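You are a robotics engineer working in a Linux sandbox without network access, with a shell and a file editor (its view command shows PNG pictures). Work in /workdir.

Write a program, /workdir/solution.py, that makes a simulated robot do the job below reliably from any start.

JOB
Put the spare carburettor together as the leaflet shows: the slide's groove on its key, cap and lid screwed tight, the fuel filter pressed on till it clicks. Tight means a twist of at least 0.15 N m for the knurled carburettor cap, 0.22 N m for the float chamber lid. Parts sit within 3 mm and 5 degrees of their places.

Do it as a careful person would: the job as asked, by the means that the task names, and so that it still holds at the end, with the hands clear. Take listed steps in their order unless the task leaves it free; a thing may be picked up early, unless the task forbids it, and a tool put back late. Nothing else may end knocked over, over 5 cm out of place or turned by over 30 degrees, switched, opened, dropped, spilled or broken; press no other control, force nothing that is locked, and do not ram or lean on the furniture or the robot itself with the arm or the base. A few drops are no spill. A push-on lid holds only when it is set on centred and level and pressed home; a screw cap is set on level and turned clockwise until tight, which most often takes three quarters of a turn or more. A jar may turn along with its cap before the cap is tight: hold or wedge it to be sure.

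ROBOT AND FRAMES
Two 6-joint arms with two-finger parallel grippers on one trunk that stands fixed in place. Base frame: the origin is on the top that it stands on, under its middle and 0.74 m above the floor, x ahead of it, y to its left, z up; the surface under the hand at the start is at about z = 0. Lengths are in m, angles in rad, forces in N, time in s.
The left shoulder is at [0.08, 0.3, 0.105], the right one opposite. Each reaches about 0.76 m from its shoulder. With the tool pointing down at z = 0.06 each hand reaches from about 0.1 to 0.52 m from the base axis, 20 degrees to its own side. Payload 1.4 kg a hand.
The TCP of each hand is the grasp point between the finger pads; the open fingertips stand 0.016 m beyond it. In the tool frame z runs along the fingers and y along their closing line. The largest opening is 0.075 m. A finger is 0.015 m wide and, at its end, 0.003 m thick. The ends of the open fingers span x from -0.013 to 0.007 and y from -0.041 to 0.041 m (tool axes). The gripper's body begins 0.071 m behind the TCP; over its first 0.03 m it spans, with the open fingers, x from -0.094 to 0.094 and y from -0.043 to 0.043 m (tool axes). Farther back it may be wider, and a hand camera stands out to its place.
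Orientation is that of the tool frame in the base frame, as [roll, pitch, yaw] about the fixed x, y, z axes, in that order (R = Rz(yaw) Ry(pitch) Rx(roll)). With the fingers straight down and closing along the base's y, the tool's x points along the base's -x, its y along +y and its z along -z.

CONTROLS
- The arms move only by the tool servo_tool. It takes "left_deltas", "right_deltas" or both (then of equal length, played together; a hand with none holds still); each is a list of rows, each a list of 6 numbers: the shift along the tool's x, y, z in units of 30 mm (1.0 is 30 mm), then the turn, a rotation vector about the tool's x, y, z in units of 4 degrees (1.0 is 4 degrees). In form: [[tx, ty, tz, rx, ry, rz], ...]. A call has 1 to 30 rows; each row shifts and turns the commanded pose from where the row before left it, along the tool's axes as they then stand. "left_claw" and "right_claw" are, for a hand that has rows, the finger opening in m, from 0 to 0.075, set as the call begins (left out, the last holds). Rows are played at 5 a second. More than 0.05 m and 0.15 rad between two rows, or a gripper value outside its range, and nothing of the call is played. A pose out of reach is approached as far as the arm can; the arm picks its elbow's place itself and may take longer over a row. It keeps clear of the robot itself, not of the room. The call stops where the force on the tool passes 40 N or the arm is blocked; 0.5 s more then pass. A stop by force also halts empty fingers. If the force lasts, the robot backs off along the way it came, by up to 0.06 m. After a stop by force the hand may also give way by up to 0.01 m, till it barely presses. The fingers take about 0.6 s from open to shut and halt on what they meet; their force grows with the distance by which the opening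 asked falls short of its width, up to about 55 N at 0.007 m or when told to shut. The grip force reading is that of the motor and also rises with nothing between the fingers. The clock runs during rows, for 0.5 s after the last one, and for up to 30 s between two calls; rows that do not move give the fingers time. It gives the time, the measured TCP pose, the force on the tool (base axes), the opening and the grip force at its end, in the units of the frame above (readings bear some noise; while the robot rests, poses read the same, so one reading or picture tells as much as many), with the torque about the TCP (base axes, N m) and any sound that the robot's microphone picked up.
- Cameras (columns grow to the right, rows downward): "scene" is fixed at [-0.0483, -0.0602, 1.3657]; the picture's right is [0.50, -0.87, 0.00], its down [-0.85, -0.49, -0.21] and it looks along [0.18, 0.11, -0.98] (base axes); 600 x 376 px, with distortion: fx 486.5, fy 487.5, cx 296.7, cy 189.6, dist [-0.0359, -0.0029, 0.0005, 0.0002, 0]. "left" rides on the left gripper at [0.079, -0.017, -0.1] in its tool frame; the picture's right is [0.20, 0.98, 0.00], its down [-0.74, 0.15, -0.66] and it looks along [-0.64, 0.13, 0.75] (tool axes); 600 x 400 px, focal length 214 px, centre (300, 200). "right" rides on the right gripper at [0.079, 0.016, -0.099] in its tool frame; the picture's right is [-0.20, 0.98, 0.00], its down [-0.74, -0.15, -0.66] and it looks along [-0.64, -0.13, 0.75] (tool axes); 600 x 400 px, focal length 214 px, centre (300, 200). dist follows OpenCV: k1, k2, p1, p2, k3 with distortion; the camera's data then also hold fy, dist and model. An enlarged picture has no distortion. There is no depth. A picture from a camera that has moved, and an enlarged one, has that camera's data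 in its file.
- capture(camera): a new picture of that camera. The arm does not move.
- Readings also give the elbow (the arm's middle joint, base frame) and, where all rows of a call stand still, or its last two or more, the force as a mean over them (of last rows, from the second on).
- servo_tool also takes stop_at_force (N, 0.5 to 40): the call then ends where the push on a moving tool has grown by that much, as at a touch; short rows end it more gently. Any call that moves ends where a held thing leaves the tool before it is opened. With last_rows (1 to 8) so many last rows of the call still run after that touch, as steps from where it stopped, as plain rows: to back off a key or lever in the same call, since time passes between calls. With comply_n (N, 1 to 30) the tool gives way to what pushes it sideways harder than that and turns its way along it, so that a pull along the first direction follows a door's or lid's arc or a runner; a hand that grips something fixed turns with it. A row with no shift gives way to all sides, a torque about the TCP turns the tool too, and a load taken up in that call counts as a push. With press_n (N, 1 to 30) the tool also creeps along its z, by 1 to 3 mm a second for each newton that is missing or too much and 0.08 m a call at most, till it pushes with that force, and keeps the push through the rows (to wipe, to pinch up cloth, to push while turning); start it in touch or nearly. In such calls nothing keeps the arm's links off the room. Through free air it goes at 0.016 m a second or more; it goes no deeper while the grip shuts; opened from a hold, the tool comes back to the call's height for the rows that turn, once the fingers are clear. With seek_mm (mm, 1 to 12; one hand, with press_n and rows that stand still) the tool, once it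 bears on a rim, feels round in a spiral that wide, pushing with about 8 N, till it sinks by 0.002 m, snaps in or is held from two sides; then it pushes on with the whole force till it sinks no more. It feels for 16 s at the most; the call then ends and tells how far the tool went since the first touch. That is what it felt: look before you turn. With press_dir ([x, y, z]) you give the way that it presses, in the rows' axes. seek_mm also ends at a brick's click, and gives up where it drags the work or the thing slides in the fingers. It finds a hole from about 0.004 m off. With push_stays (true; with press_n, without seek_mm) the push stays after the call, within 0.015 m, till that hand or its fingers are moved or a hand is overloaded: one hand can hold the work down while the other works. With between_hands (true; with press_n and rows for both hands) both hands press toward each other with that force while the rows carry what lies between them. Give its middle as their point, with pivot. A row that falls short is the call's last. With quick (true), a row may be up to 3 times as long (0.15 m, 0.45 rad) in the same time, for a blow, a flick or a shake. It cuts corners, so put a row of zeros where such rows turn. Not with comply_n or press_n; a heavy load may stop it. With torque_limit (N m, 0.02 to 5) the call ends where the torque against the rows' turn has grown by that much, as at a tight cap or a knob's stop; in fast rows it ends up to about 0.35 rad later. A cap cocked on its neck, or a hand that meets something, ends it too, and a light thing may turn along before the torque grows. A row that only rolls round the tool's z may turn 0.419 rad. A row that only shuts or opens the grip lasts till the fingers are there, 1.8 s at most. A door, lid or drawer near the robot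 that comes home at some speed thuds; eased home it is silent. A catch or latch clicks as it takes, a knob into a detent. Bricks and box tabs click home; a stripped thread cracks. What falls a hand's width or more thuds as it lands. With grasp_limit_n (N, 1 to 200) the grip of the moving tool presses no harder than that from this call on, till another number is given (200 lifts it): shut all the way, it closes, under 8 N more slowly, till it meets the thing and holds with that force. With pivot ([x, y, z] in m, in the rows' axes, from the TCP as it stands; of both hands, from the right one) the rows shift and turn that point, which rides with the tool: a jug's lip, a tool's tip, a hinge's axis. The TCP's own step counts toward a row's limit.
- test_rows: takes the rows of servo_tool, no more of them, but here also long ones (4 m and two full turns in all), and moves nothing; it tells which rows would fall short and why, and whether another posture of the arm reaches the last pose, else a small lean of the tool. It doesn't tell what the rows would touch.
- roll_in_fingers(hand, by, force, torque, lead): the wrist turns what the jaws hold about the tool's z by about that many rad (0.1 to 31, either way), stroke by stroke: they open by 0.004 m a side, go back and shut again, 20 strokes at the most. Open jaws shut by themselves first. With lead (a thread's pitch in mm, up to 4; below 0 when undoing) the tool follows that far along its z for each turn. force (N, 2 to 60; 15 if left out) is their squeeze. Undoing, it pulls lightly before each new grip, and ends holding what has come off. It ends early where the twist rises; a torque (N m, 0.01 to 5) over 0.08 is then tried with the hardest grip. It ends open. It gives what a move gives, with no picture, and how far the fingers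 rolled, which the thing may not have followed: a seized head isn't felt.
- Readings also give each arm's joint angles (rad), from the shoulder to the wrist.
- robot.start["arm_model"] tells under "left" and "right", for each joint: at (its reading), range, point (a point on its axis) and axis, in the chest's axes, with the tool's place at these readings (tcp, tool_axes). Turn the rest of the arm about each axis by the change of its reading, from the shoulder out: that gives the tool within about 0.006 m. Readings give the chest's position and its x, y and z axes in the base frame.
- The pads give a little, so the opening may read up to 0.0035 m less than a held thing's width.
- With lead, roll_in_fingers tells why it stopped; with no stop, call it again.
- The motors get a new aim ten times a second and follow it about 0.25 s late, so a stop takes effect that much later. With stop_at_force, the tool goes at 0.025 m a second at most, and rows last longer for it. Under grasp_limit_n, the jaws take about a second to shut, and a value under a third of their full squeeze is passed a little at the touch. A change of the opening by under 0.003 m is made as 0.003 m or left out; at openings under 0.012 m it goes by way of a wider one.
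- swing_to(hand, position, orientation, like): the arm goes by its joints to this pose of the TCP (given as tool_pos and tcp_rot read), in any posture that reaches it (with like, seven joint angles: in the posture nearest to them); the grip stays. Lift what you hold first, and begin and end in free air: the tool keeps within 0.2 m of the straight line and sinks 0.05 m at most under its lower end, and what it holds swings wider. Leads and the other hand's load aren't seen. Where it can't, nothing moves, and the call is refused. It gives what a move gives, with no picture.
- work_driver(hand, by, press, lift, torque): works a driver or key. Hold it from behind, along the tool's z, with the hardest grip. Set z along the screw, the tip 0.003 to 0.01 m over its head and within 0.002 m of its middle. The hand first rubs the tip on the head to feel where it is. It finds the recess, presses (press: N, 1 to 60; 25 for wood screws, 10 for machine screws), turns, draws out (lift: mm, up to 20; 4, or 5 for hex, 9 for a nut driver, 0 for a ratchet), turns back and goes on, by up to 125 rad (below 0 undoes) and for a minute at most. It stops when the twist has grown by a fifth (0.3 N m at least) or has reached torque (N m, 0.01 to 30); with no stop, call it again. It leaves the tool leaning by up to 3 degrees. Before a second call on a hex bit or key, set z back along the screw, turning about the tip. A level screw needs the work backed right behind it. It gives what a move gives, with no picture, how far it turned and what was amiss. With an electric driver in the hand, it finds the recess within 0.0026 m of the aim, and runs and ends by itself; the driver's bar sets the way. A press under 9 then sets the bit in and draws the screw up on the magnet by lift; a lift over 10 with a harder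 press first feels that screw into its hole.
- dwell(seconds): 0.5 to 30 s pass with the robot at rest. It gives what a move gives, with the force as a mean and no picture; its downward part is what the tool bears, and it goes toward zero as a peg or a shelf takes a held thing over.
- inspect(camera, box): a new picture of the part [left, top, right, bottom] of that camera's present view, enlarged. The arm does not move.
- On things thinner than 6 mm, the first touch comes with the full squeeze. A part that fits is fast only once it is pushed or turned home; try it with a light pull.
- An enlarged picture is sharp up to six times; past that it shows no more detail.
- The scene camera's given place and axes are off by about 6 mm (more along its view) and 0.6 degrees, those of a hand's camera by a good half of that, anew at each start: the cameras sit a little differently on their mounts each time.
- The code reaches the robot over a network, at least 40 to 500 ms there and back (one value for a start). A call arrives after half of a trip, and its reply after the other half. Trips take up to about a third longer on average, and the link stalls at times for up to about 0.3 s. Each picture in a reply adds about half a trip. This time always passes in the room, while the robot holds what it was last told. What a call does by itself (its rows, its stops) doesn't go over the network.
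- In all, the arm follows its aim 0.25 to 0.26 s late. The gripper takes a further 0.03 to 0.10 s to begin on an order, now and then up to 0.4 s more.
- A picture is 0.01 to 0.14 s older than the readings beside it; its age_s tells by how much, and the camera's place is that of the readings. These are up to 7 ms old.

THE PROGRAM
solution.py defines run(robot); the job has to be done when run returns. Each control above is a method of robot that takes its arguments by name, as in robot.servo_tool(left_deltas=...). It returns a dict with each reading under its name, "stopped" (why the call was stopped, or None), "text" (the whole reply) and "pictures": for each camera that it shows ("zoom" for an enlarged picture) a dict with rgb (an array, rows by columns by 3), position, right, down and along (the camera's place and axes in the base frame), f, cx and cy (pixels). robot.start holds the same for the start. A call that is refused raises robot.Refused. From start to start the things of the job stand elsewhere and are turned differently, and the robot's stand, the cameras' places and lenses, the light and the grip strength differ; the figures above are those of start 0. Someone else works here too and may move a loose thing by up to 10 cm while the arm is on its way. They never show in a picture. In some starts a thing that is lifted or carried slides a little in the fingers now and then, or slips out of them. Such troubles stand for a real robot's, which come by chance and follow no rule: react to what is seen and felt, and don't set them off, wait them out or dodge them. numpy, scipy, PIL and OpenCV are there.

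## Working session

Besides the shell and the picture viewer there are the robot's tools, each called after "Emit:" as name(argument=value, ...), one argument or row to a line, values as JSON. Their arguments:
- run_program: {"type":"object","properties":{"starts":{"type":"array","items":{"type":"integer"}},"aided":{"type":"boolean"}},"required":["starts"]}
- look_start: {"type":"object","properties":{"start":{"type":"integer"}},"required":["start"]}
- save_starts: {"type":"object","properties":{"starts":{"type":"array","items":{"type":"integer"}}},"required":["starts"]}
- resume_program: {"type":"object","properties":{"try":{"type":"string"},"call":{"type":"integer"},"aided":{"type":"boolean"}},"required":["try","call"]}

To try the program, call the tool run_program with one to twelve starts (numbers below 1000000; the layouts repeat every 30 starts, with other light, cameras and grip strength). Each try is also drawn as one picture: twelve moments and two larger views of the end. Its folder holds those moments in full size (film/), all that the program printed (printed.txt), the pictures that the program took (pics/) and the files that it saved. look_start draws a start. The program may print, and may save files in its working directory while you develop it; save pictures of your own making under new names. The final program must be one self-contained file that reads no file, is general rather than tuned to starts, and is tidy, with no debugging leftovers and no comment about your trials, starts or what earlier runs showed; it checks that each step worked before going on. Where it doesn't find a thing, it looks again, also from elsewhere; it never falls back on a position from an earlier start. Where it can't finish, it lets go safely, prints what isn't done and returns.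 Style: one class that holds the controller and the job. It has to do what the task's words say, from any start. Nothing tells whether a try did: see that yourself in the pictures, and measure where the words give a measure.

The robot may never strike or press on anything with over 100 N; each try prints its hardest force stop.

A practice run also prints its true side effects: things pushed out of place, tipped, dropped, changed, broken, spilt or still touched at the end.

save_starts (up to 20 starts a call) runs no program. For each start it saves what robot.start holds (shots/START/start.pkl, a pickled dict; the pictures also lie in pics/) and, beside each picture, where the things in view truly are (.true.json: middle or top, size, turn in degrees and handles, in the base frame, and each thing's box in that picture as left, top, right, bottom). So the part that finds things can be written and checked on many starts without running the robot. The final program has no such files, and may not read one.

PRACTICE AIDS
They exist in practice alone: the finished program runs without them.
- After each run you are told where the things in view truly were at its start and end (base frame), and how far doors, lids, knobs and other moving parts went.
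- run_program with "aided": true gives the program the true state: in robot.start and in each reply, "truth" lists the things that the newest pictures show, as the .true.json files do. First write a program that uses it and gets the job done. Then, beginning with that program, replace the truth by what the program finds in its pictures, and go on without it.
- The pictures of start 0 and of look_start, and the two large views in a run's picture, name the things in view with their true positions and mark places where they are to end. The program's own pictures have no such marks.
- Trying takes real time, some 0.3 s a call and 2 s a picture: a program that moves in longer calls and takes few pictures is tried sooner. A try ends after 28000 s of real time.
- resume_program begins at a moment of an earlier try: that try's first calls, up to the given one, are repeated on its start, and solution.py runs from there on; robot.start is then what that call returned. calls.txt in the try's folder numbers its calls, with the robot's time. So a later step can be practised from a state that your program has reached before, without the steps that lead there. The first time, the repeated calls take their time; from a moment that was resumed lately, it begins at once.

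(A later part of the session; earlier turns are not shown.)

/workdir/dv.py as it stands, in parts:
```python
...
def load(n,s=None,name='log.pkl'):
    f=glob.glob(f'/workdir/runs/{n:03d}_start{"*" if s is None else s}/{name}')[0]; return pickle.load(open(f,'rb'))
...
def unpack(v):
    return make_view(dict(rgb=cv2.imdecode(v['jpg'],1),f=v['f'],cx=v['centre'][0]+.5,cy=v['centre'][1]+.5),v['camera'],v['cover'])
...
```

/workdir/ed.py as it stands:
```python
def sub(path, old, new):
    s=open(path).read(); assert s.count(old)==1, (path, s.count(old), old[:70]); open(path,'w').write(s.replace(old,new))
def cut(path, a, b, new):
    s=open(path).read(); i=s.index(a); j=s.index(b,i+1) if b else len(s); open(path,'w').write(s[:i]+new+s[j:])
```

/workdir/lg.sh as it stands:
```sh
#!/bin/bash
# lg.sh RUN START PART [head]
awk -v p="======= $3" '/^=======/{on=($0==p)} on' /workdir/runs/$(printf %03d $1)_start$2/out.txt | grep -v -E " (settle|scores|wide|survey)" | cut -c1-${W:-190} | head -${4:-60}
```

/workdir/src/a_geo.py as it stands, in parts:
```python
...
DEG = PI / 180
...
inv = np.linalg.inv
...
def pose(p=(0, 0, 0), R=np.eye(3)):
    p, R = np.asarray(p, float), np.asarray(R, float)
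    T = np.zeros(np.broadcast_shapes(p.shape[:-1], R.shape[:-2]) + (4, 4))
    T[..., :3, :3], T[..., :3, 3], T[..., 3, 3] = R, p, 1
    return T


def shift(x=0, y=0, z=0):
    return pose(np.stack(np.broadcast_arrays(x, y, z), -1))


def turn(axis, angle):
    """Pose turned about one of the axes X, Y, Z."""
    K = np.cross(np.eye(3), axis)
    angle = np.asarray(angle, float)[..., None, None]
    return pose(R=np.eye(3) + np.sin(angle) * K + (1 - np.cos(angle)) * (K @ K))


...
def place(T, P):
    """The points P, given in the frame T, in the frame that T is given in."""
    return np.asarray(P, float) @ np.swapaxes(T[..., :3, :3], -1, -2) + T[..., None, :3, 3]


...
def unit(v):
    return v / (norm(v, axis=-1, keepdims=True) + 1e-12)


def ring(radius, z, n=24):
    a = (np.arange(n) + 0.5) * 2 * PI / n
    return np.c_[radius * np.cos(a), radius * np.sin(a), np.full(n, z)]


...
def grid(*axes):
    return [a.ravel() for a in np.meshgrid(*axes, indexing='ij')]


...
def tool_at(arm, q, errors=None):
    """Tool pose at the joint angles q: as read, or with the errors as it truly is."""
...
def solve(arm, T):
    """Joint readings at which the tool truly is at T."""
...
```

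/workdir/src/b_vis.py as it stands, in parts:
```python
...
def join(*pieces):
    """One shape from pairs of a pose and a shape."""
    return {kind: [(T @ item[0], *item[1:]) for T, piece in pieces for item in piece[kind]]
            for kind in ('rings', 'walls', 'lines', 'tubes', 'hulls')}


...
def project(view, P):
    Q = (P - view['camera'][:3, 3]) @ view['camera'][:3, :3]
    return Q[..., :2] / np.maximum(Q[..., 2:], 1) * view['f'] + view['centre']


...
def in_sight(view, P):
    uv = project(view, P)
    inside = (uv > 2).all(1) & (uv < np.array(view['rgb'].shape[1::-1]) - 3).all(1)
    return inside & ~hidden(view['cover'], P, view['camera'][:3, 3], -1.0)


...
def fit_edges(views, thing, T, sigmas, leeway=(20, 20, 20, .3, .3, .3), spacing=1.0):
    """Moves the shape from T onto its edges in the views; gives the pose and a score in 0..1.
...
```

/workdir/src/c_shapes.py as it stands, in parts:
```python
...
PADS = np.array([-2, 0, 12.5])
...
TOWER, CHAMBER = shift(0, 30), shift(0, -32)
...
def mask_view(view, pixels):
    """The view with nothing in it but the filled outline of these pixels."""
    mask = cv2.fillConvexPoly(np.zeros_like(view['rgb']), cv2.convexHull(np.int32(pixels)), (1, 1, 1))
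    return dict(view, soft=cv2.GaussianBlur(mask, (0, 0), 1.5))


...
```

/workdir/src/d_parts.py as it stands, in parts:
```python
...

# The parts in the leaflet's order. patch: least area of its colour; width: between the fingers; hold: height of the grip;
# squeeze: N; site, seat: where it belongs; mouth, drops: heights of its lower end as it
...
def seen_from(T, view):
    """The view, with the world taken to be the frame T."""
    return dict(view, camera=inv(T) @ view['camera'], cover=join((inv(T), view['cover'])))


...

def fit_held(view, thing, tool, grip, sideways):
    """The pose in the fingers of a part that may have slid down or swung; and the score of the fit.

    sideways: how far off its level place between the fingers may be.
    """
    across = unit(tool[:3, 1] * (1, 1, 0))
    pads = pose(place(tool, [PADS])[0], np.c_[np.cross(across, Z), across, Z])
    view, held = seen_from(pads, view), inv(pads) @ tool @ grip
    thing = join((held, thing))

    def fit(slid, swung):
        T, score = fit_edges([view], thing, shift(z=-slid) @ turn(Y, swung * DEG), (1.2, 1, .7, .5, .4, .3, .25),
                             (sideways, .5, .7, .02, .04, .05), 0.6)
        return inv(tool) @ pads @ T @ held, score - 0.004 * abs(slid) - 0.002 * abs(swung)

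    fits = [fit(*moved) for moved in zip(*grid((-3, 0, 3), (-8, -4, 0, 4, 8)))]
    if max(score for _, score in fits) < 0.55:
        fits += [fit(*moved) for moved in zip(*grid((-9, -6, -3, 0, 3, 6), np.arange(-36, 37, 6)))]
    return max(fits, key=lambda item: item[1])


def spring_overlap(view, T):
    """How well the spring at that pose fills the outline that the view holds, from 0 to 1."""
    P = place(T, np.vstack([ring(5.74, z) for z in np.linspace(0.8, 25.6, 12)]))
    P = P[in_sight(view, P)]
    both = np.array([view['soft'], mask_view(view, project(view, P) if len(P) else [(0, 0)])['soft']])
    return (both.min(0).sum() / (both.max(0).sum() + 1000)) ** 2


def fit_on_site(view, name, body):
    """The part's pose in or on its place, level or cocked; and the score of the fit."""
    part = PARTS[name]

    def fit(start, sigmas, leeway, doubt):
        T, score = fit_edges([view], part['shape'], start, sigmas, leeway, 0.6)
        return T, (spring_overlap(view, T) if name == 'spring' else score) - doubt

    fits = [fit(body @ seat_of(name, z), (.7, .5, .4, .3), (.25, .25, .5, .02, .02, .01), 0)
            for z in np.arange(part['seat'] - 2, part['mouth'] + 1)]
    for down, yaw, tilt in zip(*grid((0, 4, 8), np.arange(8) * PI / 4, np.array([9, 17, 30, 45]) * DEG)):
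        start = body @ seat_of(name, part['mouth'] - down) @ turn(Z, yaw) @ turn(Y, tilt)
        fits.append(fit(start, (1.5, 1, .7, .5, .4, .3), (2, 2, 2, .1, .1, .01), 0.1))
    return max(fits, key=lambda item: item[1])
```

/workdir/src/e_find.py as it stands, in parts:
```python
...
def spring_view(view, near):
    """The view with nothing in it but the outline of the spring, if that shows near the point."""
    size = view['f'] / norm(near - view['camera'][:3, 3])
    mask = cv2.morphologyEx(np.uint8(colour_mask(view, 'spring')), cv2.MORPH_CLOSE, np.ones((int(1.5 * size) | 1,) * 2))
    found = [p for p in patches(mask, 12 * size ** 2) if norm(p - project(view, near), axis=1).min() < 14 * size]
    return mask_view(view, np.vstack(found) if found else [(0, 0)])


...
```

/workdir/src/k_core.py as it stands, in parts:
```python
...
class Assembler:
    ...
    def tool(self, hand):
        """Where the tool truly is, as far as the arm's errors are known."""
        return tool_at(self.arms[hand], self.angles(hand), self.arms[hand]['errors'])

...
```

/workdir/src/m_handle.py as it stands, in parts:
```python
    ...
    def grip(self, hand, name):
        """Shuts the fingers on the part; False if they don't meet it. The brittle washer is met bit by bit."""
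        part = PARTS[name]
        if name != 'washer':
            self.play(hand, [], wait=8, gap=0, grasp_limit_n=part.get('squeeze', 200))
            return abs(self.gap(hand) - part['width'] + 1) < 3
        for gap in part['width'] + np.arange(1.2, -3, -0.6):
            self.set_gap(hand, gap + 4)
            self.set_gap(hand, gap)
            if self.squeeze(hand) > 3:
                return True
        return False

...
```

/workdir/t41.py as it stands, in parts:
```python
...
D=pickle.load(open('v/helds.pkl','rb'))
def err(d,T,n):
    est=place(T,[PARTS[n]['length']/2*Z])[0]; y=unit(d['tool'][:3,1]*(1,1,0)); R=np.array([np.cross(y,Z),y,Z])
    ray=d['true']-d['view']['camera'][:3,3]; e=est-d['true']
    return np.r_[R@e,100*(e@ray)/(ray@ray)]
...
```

```bash
cd /workdir && cp -r src old/src_ctx7 && cat ed.py && cat src/a_geo.py && cat t41.py | head -40 && for s in runs/029_*; do echo -n "$s: "; awk '/^=======/{p=$2} / blocked /{b[p]++} / sunk /{k[p]++} END{for(x in k) printf "%s %d/%d  ", x, b[x], k[x]; print ""}' $s/out.txt; done
```

```text
def sub(path, old, new):
    s=open(path).read(); assert s.count(old)==1, (path, s.count(old), old[:70]); open(path,'w').write(s.replace(old,new))
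def cut(path, a, b, new):
    s=open(path).read(); i=s.index(a); j=s.index(b,i+1) if b else len(s); open(path,'w').write(s[:i]+new+s[j:])
"""Puts the spare carburettor together with two arms and their hand cameras.

Lengths are in mm and angles in rad; poses are 4 x 4 matrices and may be stacked.
"""
import cv2
import numpy as np
from scipy.sparse.csgraph import dijkstra
from scipy.spatial import ConvexHull
from scipy.spatial.transform import Rotation

PI = np.pi
DEG = PI / 180
X, Y, Z = np.eye(3)
inv = np.linalg.inv
norm = np.linalg.norm


# ------------------------------------------------------------------ poses

def pose(p=(0, 0, 0), R=np.eye(3)):
    p, R = np.asarray(p, float), np.asarray(R, float)
    T = np.zeros(np.broadcast_shapes(p.shape[:-1], R.shape[:-2]) + (4, 4))
    T[..., :3, :3], T[..., :3, 3], T[..., 3, 3] = R, p, 1
    return T


def shift(x=0, y=0, z=0):
    return pose(np.stack(np.broadcast_arrays(x, y, z), -1))


def turn(axis, angle):
    """Pose turned about one of the axes X, Y, Z."""
    K = np.cross(np.eye(3), axis)
    angle = np.asarray(angle, float)[..., None, None]
    return pose(R=np.eye(3) + np.sin(angle) * K + (1 - np.cos(angle)) * (K @ K))


def from_six(v):
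    """Pose of a shift and a rotation vector."""
    v = np.asarray(v, float)
    R = Rotation.from_rotvec(v[..., 3:].reshape(-1, 3).copy()).as_matrix()
    return pose(v[..., :3], R.reshape(v.shape[:-1] + (3, 3)))


def to_six(T):
    w = Rotation.from_matrix(T[..., :3, :3].reshape(-1, 3, 3)).as_rotvec()
    return np.concatenate([T[..., :3, 3], w.reshape(T.shape[:-2] + (3,))], -1)


def place(T, P):
    """The points P, given in the frame T, in the frame that T is given in."""
    return np.asarray(P, float) @ np.swapaxes(T[..., :3, :3], -1, -2) + T[..., None, :3, 3]


def wrap(angle):
    return (angle + PI) % (2 * PI) - PI


def unit(v):
    return v / (norm(v, axis=-1, keepdims=True) + 1e-12)


def ring(radius, z, n=24):
    a = (np.arange(n) + 0.5) * 2 * PI / n
    return np.c_[radius * np.cos(a), radius * np.sin(a), np.full(n, z)]


def tilt_of(T):
    return np.arccos(np.clip(T[..., 2, 2], -1, 1))


def steps(A, B, length, angle):
    """Poses on the straight way from A to B, ending at B, at most that far and that turned apart."""
    move = to_six(inv(A) @ B)
    n = int(max(norm(move[:3]) / length, norm(move[3:]) / angle)) + 1
    return A @ from_six(np.outer(np.arange(1, n + 1) / n, move))


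def grid(*axes):
    return [a.ravel() for a in np.meshgrid(*axes, indexing='ij')]


# ------------------------------------------------------------------ arm model

JOINT_AXES = (Z, Y, Y, Y, Z, X)
TOOL_AXES = np.array([[0., 0, 1], [0, 1, 0], [-1, 0, 0]])
DOWN = turn(Y, PI)
STIFFNESS = np.array([280, 280, 280, 13.3, 13.3, 10])  # of the joints, N m a radian

# Expected size of the errors of an arm: a small pose before each joint and behind the
# last one, then the parts of each joint's error that go with the sine and the cosine.
ERROR_SIZE = np.array([[20, 20, 1.5, .012, .012, .04]]
                      + [[.25, .25, .25, *(.0012 + .03 * axis)] for axis in JOINT_AXES[1:]]
                      + [[.6, .6, .6, .003, .003, .003]] + [[.002] * 6] * 2)


def build_arm(model, chest):
    """Link lengths and joint limits from the robot's own description."""
    joints = [0, 1, 3, 4, 5, 6]
    P = 1000 * (np.array(model['point'])[joints] + chest)
    axes = np.array(model['axis'])[joints]
    tool = from_six(to_six(pose(1000 * (np.array(model['tcp']) + chest),
                                np.array(model['tool_axes']).T)))
    wrist = P[5] + axes[5] * ((P[4] - P[5]) @ axes[5])
    links = [np.r_[P[0, :2], P[1, 2]], norm((P[1] - P[0])[:2]) * X]
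    links += [norm(a - b) * X for a, b in ((P[2], P[1]), (P[3], P[2]), (wrist, P[3]))] + [0 * X]
    tip = pose(TOOL_AXES @ tool[:3, :3].T @ (tool[:3, 3] - wrist), TOOL_AXES)
    arm = dict(links=np.array(links), tip=tip, errors=np.zeros(ERROR_SIZE.shape))
    q = angles_of(arm, tool)
    moved = to_six(tool_at(arm, q + 0.01 * np.eye(6)) @ inv(tool_at(arm, q)))[:, 3:]
    signs = np.sign((moved * axes).sum(1))[:, None]
    play = np.array(model['range'])[joints] - np.array(model['at'])[joints, None]
    arm['limits'] = np.sort(q[:, None] + signs * play)
    return arm


def tool_at(arm, q, errors=None):
    """Tool pose at the joint angles q: as read, or with the errors as it truly is."""
    T = np.eye(4)
    if errors is not None:
        q = q + errors[..., 7, :] * np.sin(q) + errors[..., 8, :] * np.cos(q)
        flaws = from_six(errors[..., :7, :])
    for k, axis in enumerate(JOINT_AXES):
        T = T @ pose(arm['links'][k])
        if errors is not None:
            T = T @ flaws[..., k, :, :]
        T = T @ turn(axis, q[..., k])
    return T @ arm['tip'] if errors is None else T @ flaws[..., 6, :, :] @ arm['tip']


def angles_of(arm, T):
    """Joint angles at which the tool reads T; a pose too far off gives a straight elbow."""
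    base, (offset, upper, fore, drop) = arm['links'][0], arm['links'][1:5, 0]
    wrist = T @ inv(arm['tip'])
    w = wrist[..., :3, 3] - base
    swing = np.arctan2(w[..., 1], w[..., 0])
    R = (turn(Z, -swing) @ wrist)[..., :3, :3]
    pitch = wrap(np.arctan2(-R[..., 2, 0], R[..., 0, 0]) - 1) + 1
    out = np.hypot(w[..., 0], w[..., 1]) - offset - drop * np.cos(pitch)
    down = -w[..., 2] - drop * np.sin(pitch)
    elbow = np.arccos(np.clip((out ** 2 + down ** 2 - upper ** 2 - fore ** 2)
                              / (2 * upper * fore), -1, 1))
    lift = np.arctan2(down, out) - np.arctan2(fore * np.sin(elbow), upper + fore * np.cos(elbow))
    return np.stack([swing, lift, elbow, pitch - lift - elbow,
                     np.arcsin(np.clip(R[..., 1, 0], -1, 1)),
                     np.arctan2(-R[..., 1, 2], R[..., 1, 1])], -1)


def base_of(arm):
    """Where the arm's base truly is."""
    return pose(arm['links'][0]) @ from_six(arm['errors'][0])


def solve(arm, T):
    """Joint readings at which the tool truly is at T."""
    back = pose(arm['links'][0]) @ inv(base_of(arm))
    want = angles_of(arm, back @ T)
    q = want
    for _ in range(3):
        q = q + wrap(want - angles_of(arm, back @ tool_at(arm, q, arm['errors'])))
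    return q


def upper_arm(arm, q):
    """The places of the shoulder and the elbow."""
    flaws = from_six(arm['errors'][1])
    shoulder = base_of(arm) @ turn(Z, q[..., 0]) @ pose(arm['links'][1]) @ flaws
    return shoulder[..., :3, 3], (shoulder @ turn(Y, q[..., 1]) @ pose(arm['links'][2]))[..., :3, 3]


def joint_room(arm, q):
    return np.minimum(q - arm['limits'][:, 0], arm['limits'][:, 1] - q).min(-1)


def fit_errors(arm, sightings):
    """The arm's errors that best explain where the camera was seen to be.

    A sighting holds the joint angles, the seen thing's pose in the tool frame, its pose in
    the world, and the expected error of the six numbers.
    """
    q, seen, known, spread = (np.array(part) for part in zip(*sightings))
    x = (arm['errors'] / ERROR_SIZE).ravel()
    probes = np.r_[np.zeros((1, x.size)), 0.01 * np.eye(x.size)]
    for _ in range(4):
        errors = (x + probes).reshape(-1, 1, *ERROR_SIZE.shape) * ERROR_SIZE
        miss = to_six(inv(known) @ tool_at(arm, q, errors) @ seen) / spread
        weight = (1 + (miss[0] ** 2).mean(1, keepdims=True) / 4) ** -0.5
        miss = (miss * weight).reshape(len(probes), -1)
        A = (miss[1:] - miss[0]) / 0.01
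        x = x - np.linalg.solve(A @ A.T + np.eye(x.size), A @ miss[0] + x)
    return x.reshape(ERROR_SIZE.shape) * ERROR_SIZE
from dv import *
D=pickle.load(open('v/helds.pkl','rb'))
def err(d,T,n):
    est=place(T,[PARTS[n]['length']/2*Z])[0]; y=unit(d['tool'][:3,1]*(1,1,0)); R=np.array([np.cross(y,Z),y,Z])
    ray=d['true']-d['view']['camera'][:3,3]; e=est-d['true']
    return np.r_[R@e,100*(e@ray)/(ray@ray)]
if __name__=='__main__':
  for n in PARTS:
    E=np.array([err(d,d['T'],n) for d in D[n]]); print(n,len(E),'mean',E.mean(0),'sd',E.std(0))
  n='spring'; thing=PARTS[n]['shape']
  res={k:[] for k in('free','ylock','free swing')}
  for d in D[n]:
    v=spring_view(unpack(d['view']),place(d['T'],[13*Z])[0]); tool=d['tool']
    across=unit(tool[:3,1]*(1,1,0)); pads=pose(place(tool,[PADS])[0],np.c_[np.cross(across,Z),across,Z]); w=seen_from(pads,v); held=inv(pads)@d['T']
    held=shift(y=-place(held,[22*Z])[0,1])@held
    for k,lee in(('free',(3,3,3,.01,.01,.05)),('ylock',(3,.01,3,.005,.01,.05)),('free swing',(3,3,3,.02,.1,.05))):
        T,sc=fit_edges([w],join((held,thing)),np.eye(4),(1.2,1,.7,.5,.4,.3,.25,.25,.25),lee,0.6); res[k].append(err(d,pads@T@held,n))
  for k,E in res.items(): E=np.array(E); print(k,'mean',E.mean(0),'sd',E.std(0))
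runs/029_start0: needle 0/1  slide 0/1  
runs/029_start1: cap 1/1  washer 0/1  lid 0/1  needle 0/1  filter 0/1  spring 0/1  float 0/1  slide 0/1  
runs/029_start11: cap 0/1  washer 0/1  lid 0/1  needle 1/1  filter 0/1  spring 1/1  float 0/1  slide 0/1  
runs/029_start12: cap 1/1  washer 0/1  lid 0/1  needle 0/1  filter 0/1  spring 0/1  float 0/1  slide 0/1  
runs/029_start13: cap 0/1  washer 0/1  lid 0/1  needle 0/1  filter 0/1  spring 0/1  float 0/1  slide 0/1  
runs/029_start15: cap 0/1  washer 0/1  lid 0/1  needle 1/1  filter 0/1  spring 0/1  float 0/1  slide 0/1  
runs/029_start16: cap 1/1  needle 0/1  spring 25/8  slide 0/1  
runs/029_start19: cap 0/1  washer 0/1  lid 0/1  needle 0/1  filter 0/1  spring 0/1  float 0/1  slide 0/1  
runs/029_start2: cap 1/1  washer 0/1  lid 0/1  needle 0/1  spring 0/1  float 0/1  slide 0/1  
runs/029_start4: cap 1/1  washer 0/1  lid 0/1  needle 0/1  filter 0/1  spring 11/1  float 0/1  slide 0/1  
runs/029_start6: cap 1/1  washer 0/1  lid 0/1  needle 0/1  filter 0/1  spring 11/1  float 0/1  slide 0/1  
runs/029_start9: cap 0/1  washer 0/2  lid 0/1  needle 0/1  spring 0/1  float 0/1  slide 0/1  
```

```bash
cd /workdir && cat > e1.py <<'EOF'
from ed import *
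P='src/d_parts.py'
cut(P,"# The parts in the leaflet's order.","BRASS = ",'''# The parts in the leaflet's order. patch: least area of its colour; width: between the fingers; holds: heights
# for the grip; squeeze: N; site, seat: where it belongs; leeway: how far over its seat it may be seen;
# mouth, drops: heights of its lower end as it enters, and at which it may be let go; nudge: step
# between tries; twist: N m that it needs.
PARTS = {
    'slide': dict(
        length=34, radius=10, patch=80, width=20, holds=(29, 5),
        site=TOWER, seat=50, leeway=4.5, mouth=92, drops=(70,),
        shape=shape(rings=[(9.83, 33.8, 0), (6.86, 34, 0), (9.99, 0.6, 0)], walls=[(9.98, 1, 9.98, 33)],
                    tubes=[(6.5, 10, 0, 33.8), (1.6, 10, 0, 6)])),
    'needle': dict(
        length=44, radius=3.7, patch=0, width=7.4, holds=(39.5,), nudge=1.6,
        site=TOWER, seat=32, leeway=4.5, mouth=92, drops=(58, 62, 65),
        shape=shape(rings=[(2.66, 43.78, 0), (3.7, 42.79, 0), (3.7, 33.88, 1)] + [(0.5, 0.22, 1)] * 6,
                    walls=[(3.7, 34.4, 3.7, 42.3), (1.26, 20, 1.26, 33), (0.5, 0.2, 1.26, 20)],
                    tubes=[(0, 3.66, 33.88, 42.79), (0, 0.49, 0.22, 34)])),
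    'spring': dict(
        length=26, radius=5.8, patch=40, width=11.6, holds=(22,), nudge=1.1,
        site=TOWER, seat=66, leeway=12, mouth=92, drops=(76, 78),
        shape=shape(rings=[(5.71, 0.87, 0), (5.71, 25.52, 0)], walls=[(5.71, 1, 5.71, 25)],
                    tubes=[(0, 5.71, 0, 26)])),
    'cap': dict(
        length=26, radius=17.5, patch=15, width=35, holds=(7.5,),
        site=TOWER, seat=83, mouth=92, drops=(86,), twist=0.15,
        shape=shape(rings=[(16.56, 14.28, 0), (17.17, 13.36, -1), (17.25, 0.16, 0), (3.54, 25.84, 0),
                           (1.34, 25.84, 0), (5.61, 15.47, 0)],
                    walls=[(17.29, 1, 17.29, 11), (3.44, 16, 3.44, 22)],
                    tubes=[(0, 17.09, 0.16, 13.4), (0, 15.8, 0.16, 14.28), (0, 4.94, 12, 15.47),
                           (0, 3.16, 12, 25.84)])),
    'float': dict(
        length=36, radius=16.5, patch=150, width=9.6, holds=(31.5,), squeeze=15,
        site=CHAMBER, seat=34, leeway=4.5, mouth=70.3, drops=(45, 49, 53),
        shape=shape(rings=[(14.49, 26.05, 0), (16.47, 23.86, 0), (16.44, 14.05, 0), (16.44, 1.85, 0),
                           (4.33, 36, 0), (1.92, 36, 0), (4.81, 26.05, 0)],
                    walls=[(16.45, 3, 16.45, 22), (4.81, 27, 4.81, 35)],
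                    tubes=[(0, 16.44, 1.85, 23.86), (0, 14.4, 0, 26.05), (0, 4.5, 20, 36)])),
    'washer': dict(
        length=2, radius=25.4, patch=25, width=50.8, holds=(1,),
        site=CHAMBER, seat=61.8, leeway=2.5, mouth=70.3, drops=(66, 68),
        shape=shape(rings=[(25.4, 2, -1), (25.4, 0, 1), (21.8, 2, 1), (21.8, 0, -1)], tubes=[(21.8, 25.4, 0, 2)])),
    'lid': dict(
        length=26, radius=25.5, patch=15, width=51, holds=(6.5,),
        site=CHAMBER, seat=63.3, mouth=70.3, drops=(66,), twist=0.22,
        shape=shape(rings=[(24.58, 12.8, 1), (25.46, 11.23, 0), (25.69, -0.12, 0), (2.2, 26.12, 0),
                           (3.04, 24.65, -1), (6.26, 15.42, 0)],
                    walls=[(25.72, 1, 25.72, 11), (3.05, 17, 3.05, 25)],
                    tubes=[(0, 25.43, -0.12, 11.23), (0, 24, -0.12, 12.8), (0, 6.05, 12, 15.42),
                           (0, 2.72, 12, 26.12)])),
    'filter': dict(
        length=49, radius=10.4, patch=80, width=20, holds=(28,),
        site=CHAMBER, seat=79, mouth=89.5, drops=(78,),
        shape=shape(rings=[(5.92, -0.1, 0), (5.92, 12.55, 0), (7.96, 12.55, 0), (10.04, 14.66, 0), (10.81, 22.02, 0),
                           (10.81, 24.8, 0), (10.04, 35.93, 0), (7.96, 37.95, 0), (2.99, 48.9, 0)],
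                    walls=[(5.92, 0.5, 5.92, 12.5), (10.04, 15.5, 10.04, 21.5), (10.04, 25.5, 10.04, 35),
                           (2.99, 39, 2.99, 48), (7.96, 12.55, 10.04, 14.66), (10.04, 35.93, 7.96, 37.95)],
                    tubes=[(0, 5.92, -0.1, 20), (0, 7.96, 12.55, 37.95), (0, 10.04, 14.66, 35.93),
                           (0, 10.81, 22.02, 24.8), (0, 2.99, 30, 48.9)])),
}
''')
cut(P,"def fit_held(","def fit_on_site(",'''def spring_overlap(view, T):
    """How well the spring at that pose fills the outline that the view holds, from 0 to 1."""
    P = place(T, np.vstack([ring(5.71, z) for z in np.linspace(0.87, 25.52, 12)]))
    P = P[in_sight(view, P)]
    both = np.array([view['soft'], mask_view(view, project(view, P) if len(P) else [(0, 0)])['soft']])
    return (both.min(0).sum() / (both.max(0).sum() + 1000)) ** 2


def fit_part(view, thing, T, sigmas, leeway, inner=np.eye(4)):
    """Fits a part from the pose T @ inner, turning it about T; gives its pose and a score."""
    T, score = fit_edges([view], join((inner, thing)), T, sigmas, leeway, 0.6)
    return T @ inner, spring_overlap(view, T @ inner) if thing is PARTS['spring']['shape'] else score


def fit_held(view, thing, tool, grip, sideways):
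    """The pose in the fingers of a part that may have slid down or swung; and the score of the fit.

    sideways: how far off its level place between the fingers may be.
    """
    across = unit(tool[:3, 1] * (1, 1, 0))
    pads = pose(place(tool, [PADS])[0], np.c_[np.cross(across, Z), across, Z])
    view, held = seen_from(pads, view), inv(pads) @ tool @ grip

    def fit(slid, swung):
        T, score = fit_part(view, thing, shift(z=-slid) @ turn(Y, swung * DEG), (1.2, 1, .7, .5, .4, .3, .25),
                            (sideways, .5, .7, .02, .04, .05), held)
        return inv(tool) @ pads @ T, score - 0.004 * abs(slid) - 0.002 * abs(swung)

    fits = [fit(*moved) for moved in zip(*grid((-3, 0, 3), (-8, -4, 0, 4, 8)))]
    if max(score for _, score in fits) < 0.55:
        fits += [fit(*moved) for moved in zip(*grid((-9, -6, -3, 0, 3, 6), np.arange(-36, 37, 6)))]
    return max(fits, key=lambda item: item[1])


''')
sub(P,'''        T, score = fit_edges([view], part['shape'], start, sigmas, leeway, 0.6)
        return T, (spring_overlap(view, T) if name == 'spring' else score) - doubt
''','''        T, score = fit_part(view, part['shape'], start, sigmas, leeway)
        return T, score - doubt
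''')
M='src/m_handle.py'
sub(M,"np.arange(1.2, -3, -0.6)","np.arange(1.2, -3.3, -0.15)")
EOF
python3 e1.py && cat t40.py t38.py dv.py | head -90
```

```text
from dv import *
D={n:[] for n in PARTS}
for run in (27,29):
  for f in sorted(glob.glob(f'runs/{run:03d}_start*/log.pkl')):
    s=int(f.split('start')[1].split('/')[0]); body=None; k={n:0 for n in PARTS}
    for e in pickle.load(open(f,'rb'))['log']:
        if e['tag']=='body' and e['T'] is not None: body=e['T']@shift(z=-75); tb=e['t']
        n=e['tag'][5:]
        if e['tag'][:4]=='held' and body is not None and e['t']-tb<3 and SHORT[n] in e['truth'] and k[n]<2:
            k[n]+=1; t=e['truth'][SHORT[n]]; c=np.array(e['truth']['spare carburettor']['centre'])*[1000,1000,0]
            h=min(e['tools'],key=lambda h:norm((e['tools'][h]-e['T'])[:3,3]))
            D[n].append(dict(run=run,s=s,view=e['view'],T=e['T'],true=place(body,[np.array(t['centre'])*1000-c])[0],tool=e['tools'][h],hand=h,tilt=t['tilt']))
pickle.dump(D,open('v/helds.pkl','wb'))
from dv import *
run=int(sys.argv[1]); name=sys.argv[2]
for f in sorted(glob.glob(f'runs/{run:03d}_start*/log.pkl')):
    s=int(f.split('start')[1].split('/')[0]); body=None; rows=[]
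    for e in pickle.load(open(f,'rb'))['log']:
        if e['tag']=='body' and e['T'] is not None: body=e['T']@shift(z=-75); tb=e['t']
        if e['tag']=='held '+name and body is not None and e['t']-tb<3 and SHORT[name] in e['truth']:
            t=e['truth'][SHORT[name]]; c=np.array(e['truth']['spare carburettor']['centre'])*[1000,1000,0]
            true=np.array(t['centre'])*1000-c
            T=inv(body)@e['T']; est=place(T,[PARTS[name]['length']/2*Z])[0]
            h=min(e['tools'],key=lambda h:norm((e['tools'][h]-e['T'])[:3,3])); y=unit((inv(body)@e['tools'][h])[:3,1]*(1,1,0)); R=np.array([np.cross(y,Z),y,Z])
            rows.append(np.r_[R@(est-true),R@(true-place(PARTS[name]['site'],[0*Z])[0]),R@T[:3,2]*57,t['tilt']][[0,1,2,3,4,6,7,9]])
    if rows:
        rows=np.array(rows); print(s,len(rows),'est-true',rows[:22,:3].mean(0),'| first true off',rows[min(1,len(rows)-1),3:5],'est tilt',rows[min(1,len(rows)-1),5:7],'true tilt',rows[:8,7])
        if len(sys.argv)>3 and s==int(sys.argv[3]): print(rows[1::2])
# offline helpers
import pickle,glob,os,sys,json,time
for f in sorted(glob.glob('/workdir/src/[a-h]_*.py')): exec(compile(open(f).read(),f,'exec'))
np.set_printoptions(precision=2,suppress=True,linewidth=200)
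def load(n,s=None,name='log.pkl'):
    f=glob.glob(f'/workdir/runs/{n:03d}_start{"*" if s is None else s}/{name}')[0]; return pickle.load(open(f,'rb'))
def cam_of(p): return from_six(to_six(pose(1000*np.array(p['position']),np.array([p['right'],p['down'],p['along']]).T)))
def read_of(r,h): return pose(1000*np.array(r[h+'_tool_pos']),Rotation.from_euler('xyz',r[h+'_tcp_rot']).as_matrix())
def tile(ims,out='/workdir/v/a.png',cols=3,scale=1):
    ims=[(np.clip(i,0,1)*255).astype(np.uint8) if i.dtype!=np.uint8 else i for i in ims]
    ims=[np.dstack([i]*3) if i.ndim==2 else i for i in ims]
    if scale!=1: ims=[cv2.resize(i,None,fx=scale,fy=scale,interpolation=cv2.INTER_AREA if scale<1 else cv2.INTER_CUBIC) for i in ims]
    h=max(i.shape[0] for i in ims);w=max(i.shape[1] for i in ims);rows=-(-len(ims)//cols)
    M=np.zeros((h*rows,w*cols,3),np.uint8)
    for k,i in enumerate(ims): M[k//cols*h:k//cols*h+i.shape[0],k%cols*w:k%cols*w+i.shape[1]]=i
    cv2.imwrite(out,M[:,:,::-1])
def im8(view,gain=1): return (np.clip(view['rgb']*gain,0,1)*255).astype(np.uint8)
def dots(im,uv,col=(0,255,0),r=0):
    for u,v in uv:
        if abs(u)<1e4 and abs(v)<1e4:
            if r==0:
                if 0<=round(v)<im.shape[0] and 0<=round(u)<im.shape[1]: im[round(v),round(u)]=col
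            else: cv2.circle(im,(int(round(u*8)),int(round(v*8))),int(r*8),col,-1,cv2.LINE_AA,3)
    return im
def draw(view,thing,T,im=None,col=(0,255,0),sp=1.0,r=0,gain=1):
    return dots(im8(view,gain) if im is None else im,edges_in(view,thing,T,sp)[1],col,r)
def text(im,s,y=14): cv2.putText(im,s,(3,y),0,0.5,(255,255,0),1,cv2.LINE_AA); return im
def bundle(g,free,obs,poses,sigmas,leeway=(20,20,20,.3,.3,.3),sp=1.0,gl=3.0,verbose=True):
    """obs: (fn(g)->shape, view, pose index)"""
    g=dict(g); nf=len(free); n=nf+6*len(poses); start=[T.copy() for T in poses]; g0=np.array([g[f] for f in free])
    stiff=np.r_[np.full(nf,1/gl**2),np.tile(1/np.array(leeway,float)**2,len(poses))]
    from scipy.spatial import cKDTree
    for sg in sigmas:
        A=[];r=[];W=[]
        for fn,view,k in obs:
            T=poses[k]; m=fn(g); P,miss,ch,w=edge_terms(view,m,T,sg,sp)
            if len(P)==0: continue
            a=np.zeros((len(P),n)); eye=place(inv(T),[view['camera'][:3,3]])[0]
            for i,f in enumerate(free):
                m2=dict(fn({**g,f:g[f]+.02}),tubes=[],hulls=[]); Q,D=outline(m2,eye,sp); Q=place(T,Q); D=D@T[:3,:3].T
                j=cKDTree(Q).query(P)[1]; d=Q[j]-P; d-=D[j]*(d*D[j]).sum(1)[:,None]; d[norm(d,axis=1)>0.1]=0
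                a[:,i]=(d*ch).sum(1)/.02
            a[:,nf+6*k:nf+6*k+6]=np.c_[ch,np.cross(P-T[:3,3],ch)]
            from scipy import sparse
            A.append(sparse.csr_matrix(a));r.append(miss);W.append(w)
        A=sparse.vstack(A).tocsr();r=np.concatenate(r);W=np.concatenate(W);d=np.zeros(n)
        gone=np.r_[np.array([g[f] for f in free])-g0,np.concatenate([np.r_[T[:3,3]-S[:3,3],to_six(T@inv(S))[3:]] for T,S in zip(poses,start)])]
        for _ in range(6):
            w=W/(1+4*(r-A@d)**2); H=(A.T@A.multiply(w[:,None])).toarray()+np.diag(stiff); d=np.linalg.solve(H,A.T@(w*r)-stiff*gone)
        for i,f in enumerate(free): g[f]+=d[i]
        for k,T in enumerate(poses):
            e=d[nf+6*k:nf+6*k+6]; poses[k]=pose(T[:3,3]+e[:3],from_six(e)[:3,:3]@T[:3,:3])
    if verbose:
        sd=np.sqrt(np.diag(inv(H)))[:nf]; print('score %.2f'%w.mean(),' '.join('%s=%.2f(%.2f)'%(f,g[f],s) for f,s in zip(free,sd)))
    return g
def unpack(v):
    return make_view(dict(rgb=cv2.imdecode(v['jpg'],1),f=v['f'],cx=v['centre'][0]+.5,cy=v['centre'][1]+.5),v['camera'],v['cover'])
def show(L,cols=4,scale=.6,gain=1.2,out='/workdir/v/a.png',r=1):
    ims=[]
    for e in L:
        v=unpack(e['view']); im=draw(v,e['thing'],e['T'],gain=gain,r=r,sp=1.5) if e['thing'] is not None else im8(v,gain)
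        im=cv2.resize(im,None,fx=scale,fy=scale,interpolation=cv2.INTER_AREA)
```

```bash
cd /workdir && cat > t42.py <<'EOF'
from dv import *
from t41 import err,D
for n in PARTS:
    E=[];S=[]
    for d in D[n]:
        v=unpack(d['view']); tool=d['tool']
        if n=='spring': v=spring_view(v,place(d['T'],[13*Z])[0])
        grip=inv(tool)@d['T']
        if n=='spring': grip[1,3]-=place(grip,place(inv(grip),[PADS])*Z)[0,1]
        T,sc=fit_held(v,PARTS[n]['shape'],tool,grip,0.02 if n=='spring' else 0.7)
        E.append(err(d,tool@T,n)); S.append(sc)
    E=np.array(E); print(n,len(E),'mean',E.mean(0),'sd',E.std(0),'score',np.percentile(S,[0,25,50]))
EOF
time python3 t42.py
```

```text
slide 44 mean [ 0.07 -0.03  0.23 -0.11] sd [0.56 0.28 0.61 0.52] score [0.64 0.69 0.72]
needle 44 mean [ 0.99  0.25 -0.84  0.83] sd [0.64 0.28 0.71 0.57] score [0.63 0.73 0.78]
spring 42 mean [ 0.4   0.02 -0.02  0.15] sd [0.85 0.28 1.37 1.06] score [0.36 0.67 0.71]
cap 38 mean [0.16 0.18 0.02 0.06] sd [0.36 0.61 0.51 0.39] score [0.56 0.6  0.63]
float 34 mean [-0.13 -0.08  0.31 -0.21] sd [0.25 0.31 0.33 0.21] score [0.71 0.77 0.78]
washer 34 mean [ 0.15 -0.22 -0.11  0.15] sd [0.32 0.29 0.4  0.31] score [0.52 0.61 0.63]
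lid 32 mean [ 0.27 -0.01  0.36 -0.08] sd [0.5  0.37 0.57 0.41] score [0.51 0.59 0.61]
filter 30 mean [ 0.13 -0.    0.27 -0.11] sd [0.33 0.34 0.31 0.32] score [0.55 0.64 0.73]
real	3m25.183s
user	3m23.549s
sys	0m0.363s
```

```bash
cd /workdir && W=220 ./lg.sh 29 2 filter 40; grep -h '   !' runs/02[79]_*/out.txt | sed -E 's/row [0-9]+/row N/g; s/[0-9]+\.[0-9]+/X/g' | cut -c1-200 | sort | uniq -c | sort -rn | head -20
```

```text
======= filter
 1074 #527 spot 0.78 filter [ 144.9  -270.75    9.13] 89.56
 1074 #527 plan filter left [   0. -130.] 2 -1.88 -0.57 (array([ 324.25, -195.87,   19.77]), array([-0.17, -0.98,  0.  ]))
 1099 #532 lying filter 0.68 [-1.37  2.07 -0.02  0.3  -0.33 -0.  ]
 1104 #536 lying filter 0.64 [-0.44 -1.64  0.35  0.04  0.08 -0.  ]
   ! servo_tool None ['left hand out of reach, approached as far as the arm can: row 2 (row 2: the arm would meet the other arm; short by 0.003 m and 0.0 rad)']
 1122 #543 spot 0.76 filter [ 142.28 -270.79   12.25] 89.72
 1122 #543 plan filter left [   0. -130.] 2 -1.90 -0.58 (array([ 324.25, -195.87,   19.77]), array([-0.17, -0.98,  0.  ]))
 1147 #548 lying filter 0.68 [-1.22  2.4  -0.75  0.19 -0.28 -0.  ]
 1152 #552 lying filter 0.66 [-0.53 -2.19  1.61  0.26 -0.09 -0.  ]
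   ! servo_tool None ['left hand out of reach, approached as far as the arm can: row 2 (row 2: the arm would meet the other arm; short by 0.004 m and 0.0 rad)']
 1170 #559 spot 0.77 filter [ 142.04 -271.14   12.34] 89.89
 1170 #559 plan filter left [   0. -130.] 2 -1.90 -0.58 (array([ 324.25, -195.87,   19.77]), array([-0.17, -0.98,  0.  ]))
 1195 #564 lying filter 0.69 [-1.27  1.98 -0.12  0.02 -0.53 -0.  ]
 1200 #568 lying filter 0.67 [-0.39 -0.81  0.33  0.07  0.01 -0.  ]
   ! servo_tool None ['left hand out of reach, approached as far as the arm can: row 2 (row 2: the arm would meet the other arm; short by 0.005 m and 0.0 rad)']
 1219 #575 spot 0.79 filter [ 143.49 -270.79   12.24] 89.76
 1219 #575 plan filter left [   0. -130.] 2 -1.90 -0.58 (array([ 324.25, -195.87,   19.77]), array([-0.17, -0.98,  0.  ]))
 1244 #580 lying filter 0.67 [-1.37  1.63 -0.03  0.21 -0.41 -0.  ]
 1249 #584 lying filter 0.66 [-0.21 -0.99  0.1   0.15 -0.03 -0.  ]
   ! servo_tool None ['left hand out of reach, approached as far as the arm can: row 2 (row 2: the arm would meet the other arm; short by 0.003 m and 0.0 rad)']
 1267 #591 spot 0.77 filter [ 142.92 -270.63   12.19] 89.79
 1267 #591 plan filter left [   0. -130.] 2 -1.88 -0.57 (array([ 324.25, -195.87,   19.77]), array([-0.17, -0.98,  0.  ]))
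 1292 #596 lying filter 0.68 [-1.51  0.97  0.46  0.25 -0.54 -0.  ]
 1298 #600 lying filter 0.65 [-0.6  -1.    0.43  0.12  0.04 -0.  ]
   ! servo_tool None ['left hand out of reach, approached as far as the arm can: row 2 (row 2: the arm would meet the other arm; short by 0.005 m and 0.0 rad)']
 1316 #607 spot 0.77 filter [ 142.03 -271.     12.57] 89.95
 1316 #607 plan filter left [   0. -130.] 2 -1.96 -0.64 (array([ 324.25, -195.87,   19.77]), array([-0.17, -0.98,  0.  ]))
 1342 #612 lying filter 0.69 [-1.    2.31 -0.64  0.07 -0.56 -0.  ]
 1347 #616 lying filter 0.66 [-0.14 -1.86  0.87  0.22  0.06 -0.  ]
   ! servo_tool None ['left hand out of reach, approached as far as the arm can: row 2 (row 2: the arm would meet the other arm; short by 0.005 m and 0.0 rad)']
 1366 #623 spot 0.77 filter [ 142.55 -270.83   11.96] 89.61
 1366 #623 plan filter left [   0. -130.] 2 -1.87 -0.55 (array([ 324.25, -195.87,   19.77]), array([-0.17, -0.98,  0.  ]))
 1390 #628 lying filter 0.68 [-1.39  1.74 -0.08  0.25 -0.37 -0.  ]
 1396 #632 lying filter 0.65 [-0.5  -1.55  0.56  0.2   0.17 -0.  ]
   ! servo_tool None ['left hand out of reach, approached as far as the arm can: row 2 (row 2: the arm would meet the other arm; short by 0.006 m and 0.0 rad)']
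 1414 #639 spot 0.78 filter [ 142.2  -270.72   12.44] 89.73
 1414 #639 plan filter left [   0. -130.] 2 -1.92 -0.61 (array([ 324.25, -195.87,   19.77]), array([-0.17, -0.98,  0.  ]))
 1439 #644 lying filter 0.67 [-1.02  1.25 -0.42  0.08 -0.4  -0.  ]
 1445 #648 lying filter 0.66 [-0.23 -0.77  0.27 -0.06  0.07  0.  ]
     31    ! servo_tool stopped in row N (left hand): the torque grew by the amount asked; the commanded pose is now the measured one []
     14    ! servo_tool None ['left hand out of reach, approached as far as the arm can: row N (row N: the arm would meet the other arm; short by X m and X rad)']
      9    ! servo_tool stopped in row N (right hand): the torque grew by the amount asked; the commanded pose is now the measured one []
      5    ! servo_tool None ["right hand out of reach, approached as far as the arm can: row N (row N: the arm would meet the robot's body; short by X m and X rad)"]
      4    ! servo_tool stopped in row N (right hand): the held thing left the tool; the commanded pose is now the measured one []
      1    ! servo_tool None ["left hand out of reach, approached as far as the arm can: row N (row N: the arm would meet the robot's body; short by X m and X rad)"]
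```

```bash
cd /workdir && grep -n "0.15)" src/m_handle.py && grep -n "def fit_part" src/d_parts.py && diff -q src old/src_ctx7; grep -h -B3 "robot's body" runs/02[79]_*/out.txt | cut -c1-170 | head -40
```

```text
119:        for gap in part['width'] + np.arange(1.2, -3.3, -0.15):
141:def fit_part(view, thing, T, sigmas, leeway, inner=np.eye(4)):
Files src/d_parts.py and old/src_ctx7/d_parts.py differ
Files src/m_handle.py and old/src_ctx7/m_handle.py differ
======= slide
  278 #107 spot 0.73 slide [195.53 415.53  10.13] 89.51
  278 #107 plan slide left [180.  50.] 13.00 -1.01 -0.63 (array([160., 120.,   0.]), array([0., 0., 1.]))
   ! servo_tool None ["left hand out of reach, approached as far as the arm can: row 12 (row 12: the arm would meet the robot's body; short by 0.012 m and 0.035 rad)"]
--
======= lid
  857 #464 spot 0.67 lid [ 175.29 -256.34   15.85] 12.04
  857 #464 plan lid right [300. -10.] 1 -0.08 -0.13 None
   ! servo_tool None ["right hand out of reach, approached as far as the arm can: row 19 (row 19: the arm would meet the robot's body; short by 0.012 m and 0.0 rad)"]
  878 #470 spot 0.68 lid [ 175.14 -256.61   18.31] 11.95
  878 #470 plan lid right [110.  10.] 1 -0.02 0.07 None
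   ! servo_tool None ["right hand out of reach, approached as far as the arm can: row 22 (row 22: the arm would meet the robot's body; short by 0.013 m and 0.0 rad)"]
  900 #476 spot 0.64 lid [ 174.45 -257.     18.85] 11.58
  900 #476 plan lid right [260. -10.] 2 -0.22 -0.21 None
   ! servo_tool None ["right hand out of reach, approached as far as the arm can: row 16 (row 16: the arm would meet the robot's body; short by 0.012 m and 0.0 rad)"]
  920 #482 spot 0.68 lid [ 174.34 -255.88   18.22] 11.80
  920 #482 plan lid right [140.   5.] 2 -0.21 0.00 None
   ! servo_tool None ["right hand out of reach, approached as far as the arm can: row 17 (row 17: the arm would meet the robot's body; short by 0.008 m and 0.0 rad)"]
  940 #488 spot 0.68 lid [ 174.45 -256.26   18.25] 11.85
  940 #488 plan lid right [140.   0.] 1 -0.31 -0.12 None
   ! servo_tool None ["right hand out of reach, approached as far as the arm can: row 17 (row 17: the arm would meet the robot's body; short by 0.008 m and 0.052 rad)"]
```

```bash
cd /workdir && cat > t43.py <<'EOF'
from dv import *
ok=[]
for f in sorted(glob.glob('runs/02[79]_start*/log.pkl')):
    D=pickle.load(open(f,'rb'))
    for h,arm in D['arms'].items():
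        for q in arm.get('snags',[]): print(f[5:16],h,'snag',q,tool_at(arm,q)[:3,3])
    for e in D['log']:
        for h,T in e['tools'].items():
            q=solve(D['arms'][h],T); ok.append((q[1],f[5:16],h,q,T[:3,3]))
print(D['arms']['left']['limits'].T, D['arms']['left']['links'])
ok.sort(key=lambda x:x[0]); seen=set()
for o in ok:
    k=(o[1],o[2],round(o[0],2))
    if k not in seen: seen.add(k); print(*o[1:])
    if len(seen)>14: break
EOF
python3 t43.py
```

```text
029_start1/ right snag [ 0.41 -2.36  2.32  1.51  0.1  -1.7 ] [ 175.69 -278.13   59.2 ]
029_start1/ right snag [-0.16 -2.07  2.22  1.43  0.15  0.66] [ 173.39 -266.74   65.  ]
029_start1/ right snag [ 0.41 -2.37  2.31  1.48  0.11 -1.39] [ 171.95 -279.1    60.12]
029_start1/ right snag [-0.16 -2.22  2.28  1.44  0.11  0.92] [ 169.51 -263.29   63.83]
029_start1/ right snag [ 0.08 -2.23  2.27  1.4  -0.01  0.77] [ 167.29 -262.39   61.18]
029_start11 left snag [-1.32 -1.44  1.22  1.45  0.37 -1.71] [177.23 -70.05 191.16]
029_start11 right snag [ 1.   -1.56  1.74  1.45 -0.12 -0.73] [ 223.52 -138.82   89.97]
029_start15 left snag [-1.14 -1.49  1.27  1.43  0.11  1.8 ] [272.72 -19.03 205.4 ]
029_start15 right snag [ 0.42 -1.02  1.07  1.65 -0.08 -1.  ] [ 405.53 -199.61   83.41]
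029_start9/ right snag [ 1.3  -1.27  1.13  1.57 -0.27 -0.79] [225.14  17.98 167.08]
[[-3.02 -3.11 -0.2  -1.3  -1.54 -2.06]
 [ 2.58  0.49  2.81  1.78  1.54  2.06]] [[ 60.   299.8  104.9 ]
 [ 20.     0.     0.  ]
 [264.04   0.     0.  ]
 [252.22   0.     0.  ]
 [ 73.96   0.     0.  ]
 [  0.     0.     0.  ]]
027_start13 left [-0.32 -2.48  2.28  1.29  0.41 -1.19] [178.58 266.03  88.17]
029_start1/ right [ 0.89 -2.22  2.14  1.71  0.02 -1.58] [ 144.15 -230.89   95.22]
029_start4/ left [ 0.52 -2.18  2.12  1.57  0.   -1.58] [202.32 293.3   94.72]
029_start12 left [ 0.12 -2.13  2.11  1.46 -0.01  0.65] [179.27 335.82  90.58]
027_start0/ right [ 0.5  -2.12  2.12  1.4   0.12 -0.71] [ 197.   -259.19   82.55]
027_start7/ right [-0.51 -2.11  2.09  1.62 -0.01  1.3 ] [ 183.64 -341.13   96.22]
029_start12 left [ 0.22 -2.1   2.2   1.35 -0.1   0.71] [184.46 336.5   63.33]
029_start1/ right [ 0.86 -2.1   2.13  1.48  0.14 -0.72] [ 137.33 -192.17   82.12]
029_start1/ right [ 0.65 -2.09  2.2   1.43 -0.15 -0.63] [ 172.9  -257.37   71.98]
029_start12 left [ 0.21 -2.09  2.07  1.47 -0.09  0.69] [186.99 335.39  94.8 ]
029_start1/ right [ 0.87 -2.08  2.1   1.48  0.14 -0.71] [ 138.45 -185.86   87.03]
027_start0/ right [ 0.51 -2.08  2.09  1.38  0.13 -0.72] [ 205.65 -253.42   84.63]
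029_start1/ right [ 0.68 -2.07  2.32  1.29 -0.17 -0.59] [ 170.44 -255.32   39.82]
027_start0/ right [-0.08 -2.07  1.9   1.71  0.01  0.7 ] [ 186.19 -294.66  135.71]
029_start13 right [ 0.21 -2.06  2.13  1.47  0.46 -1.62] [ 213.53 -258.08   74.62]
```

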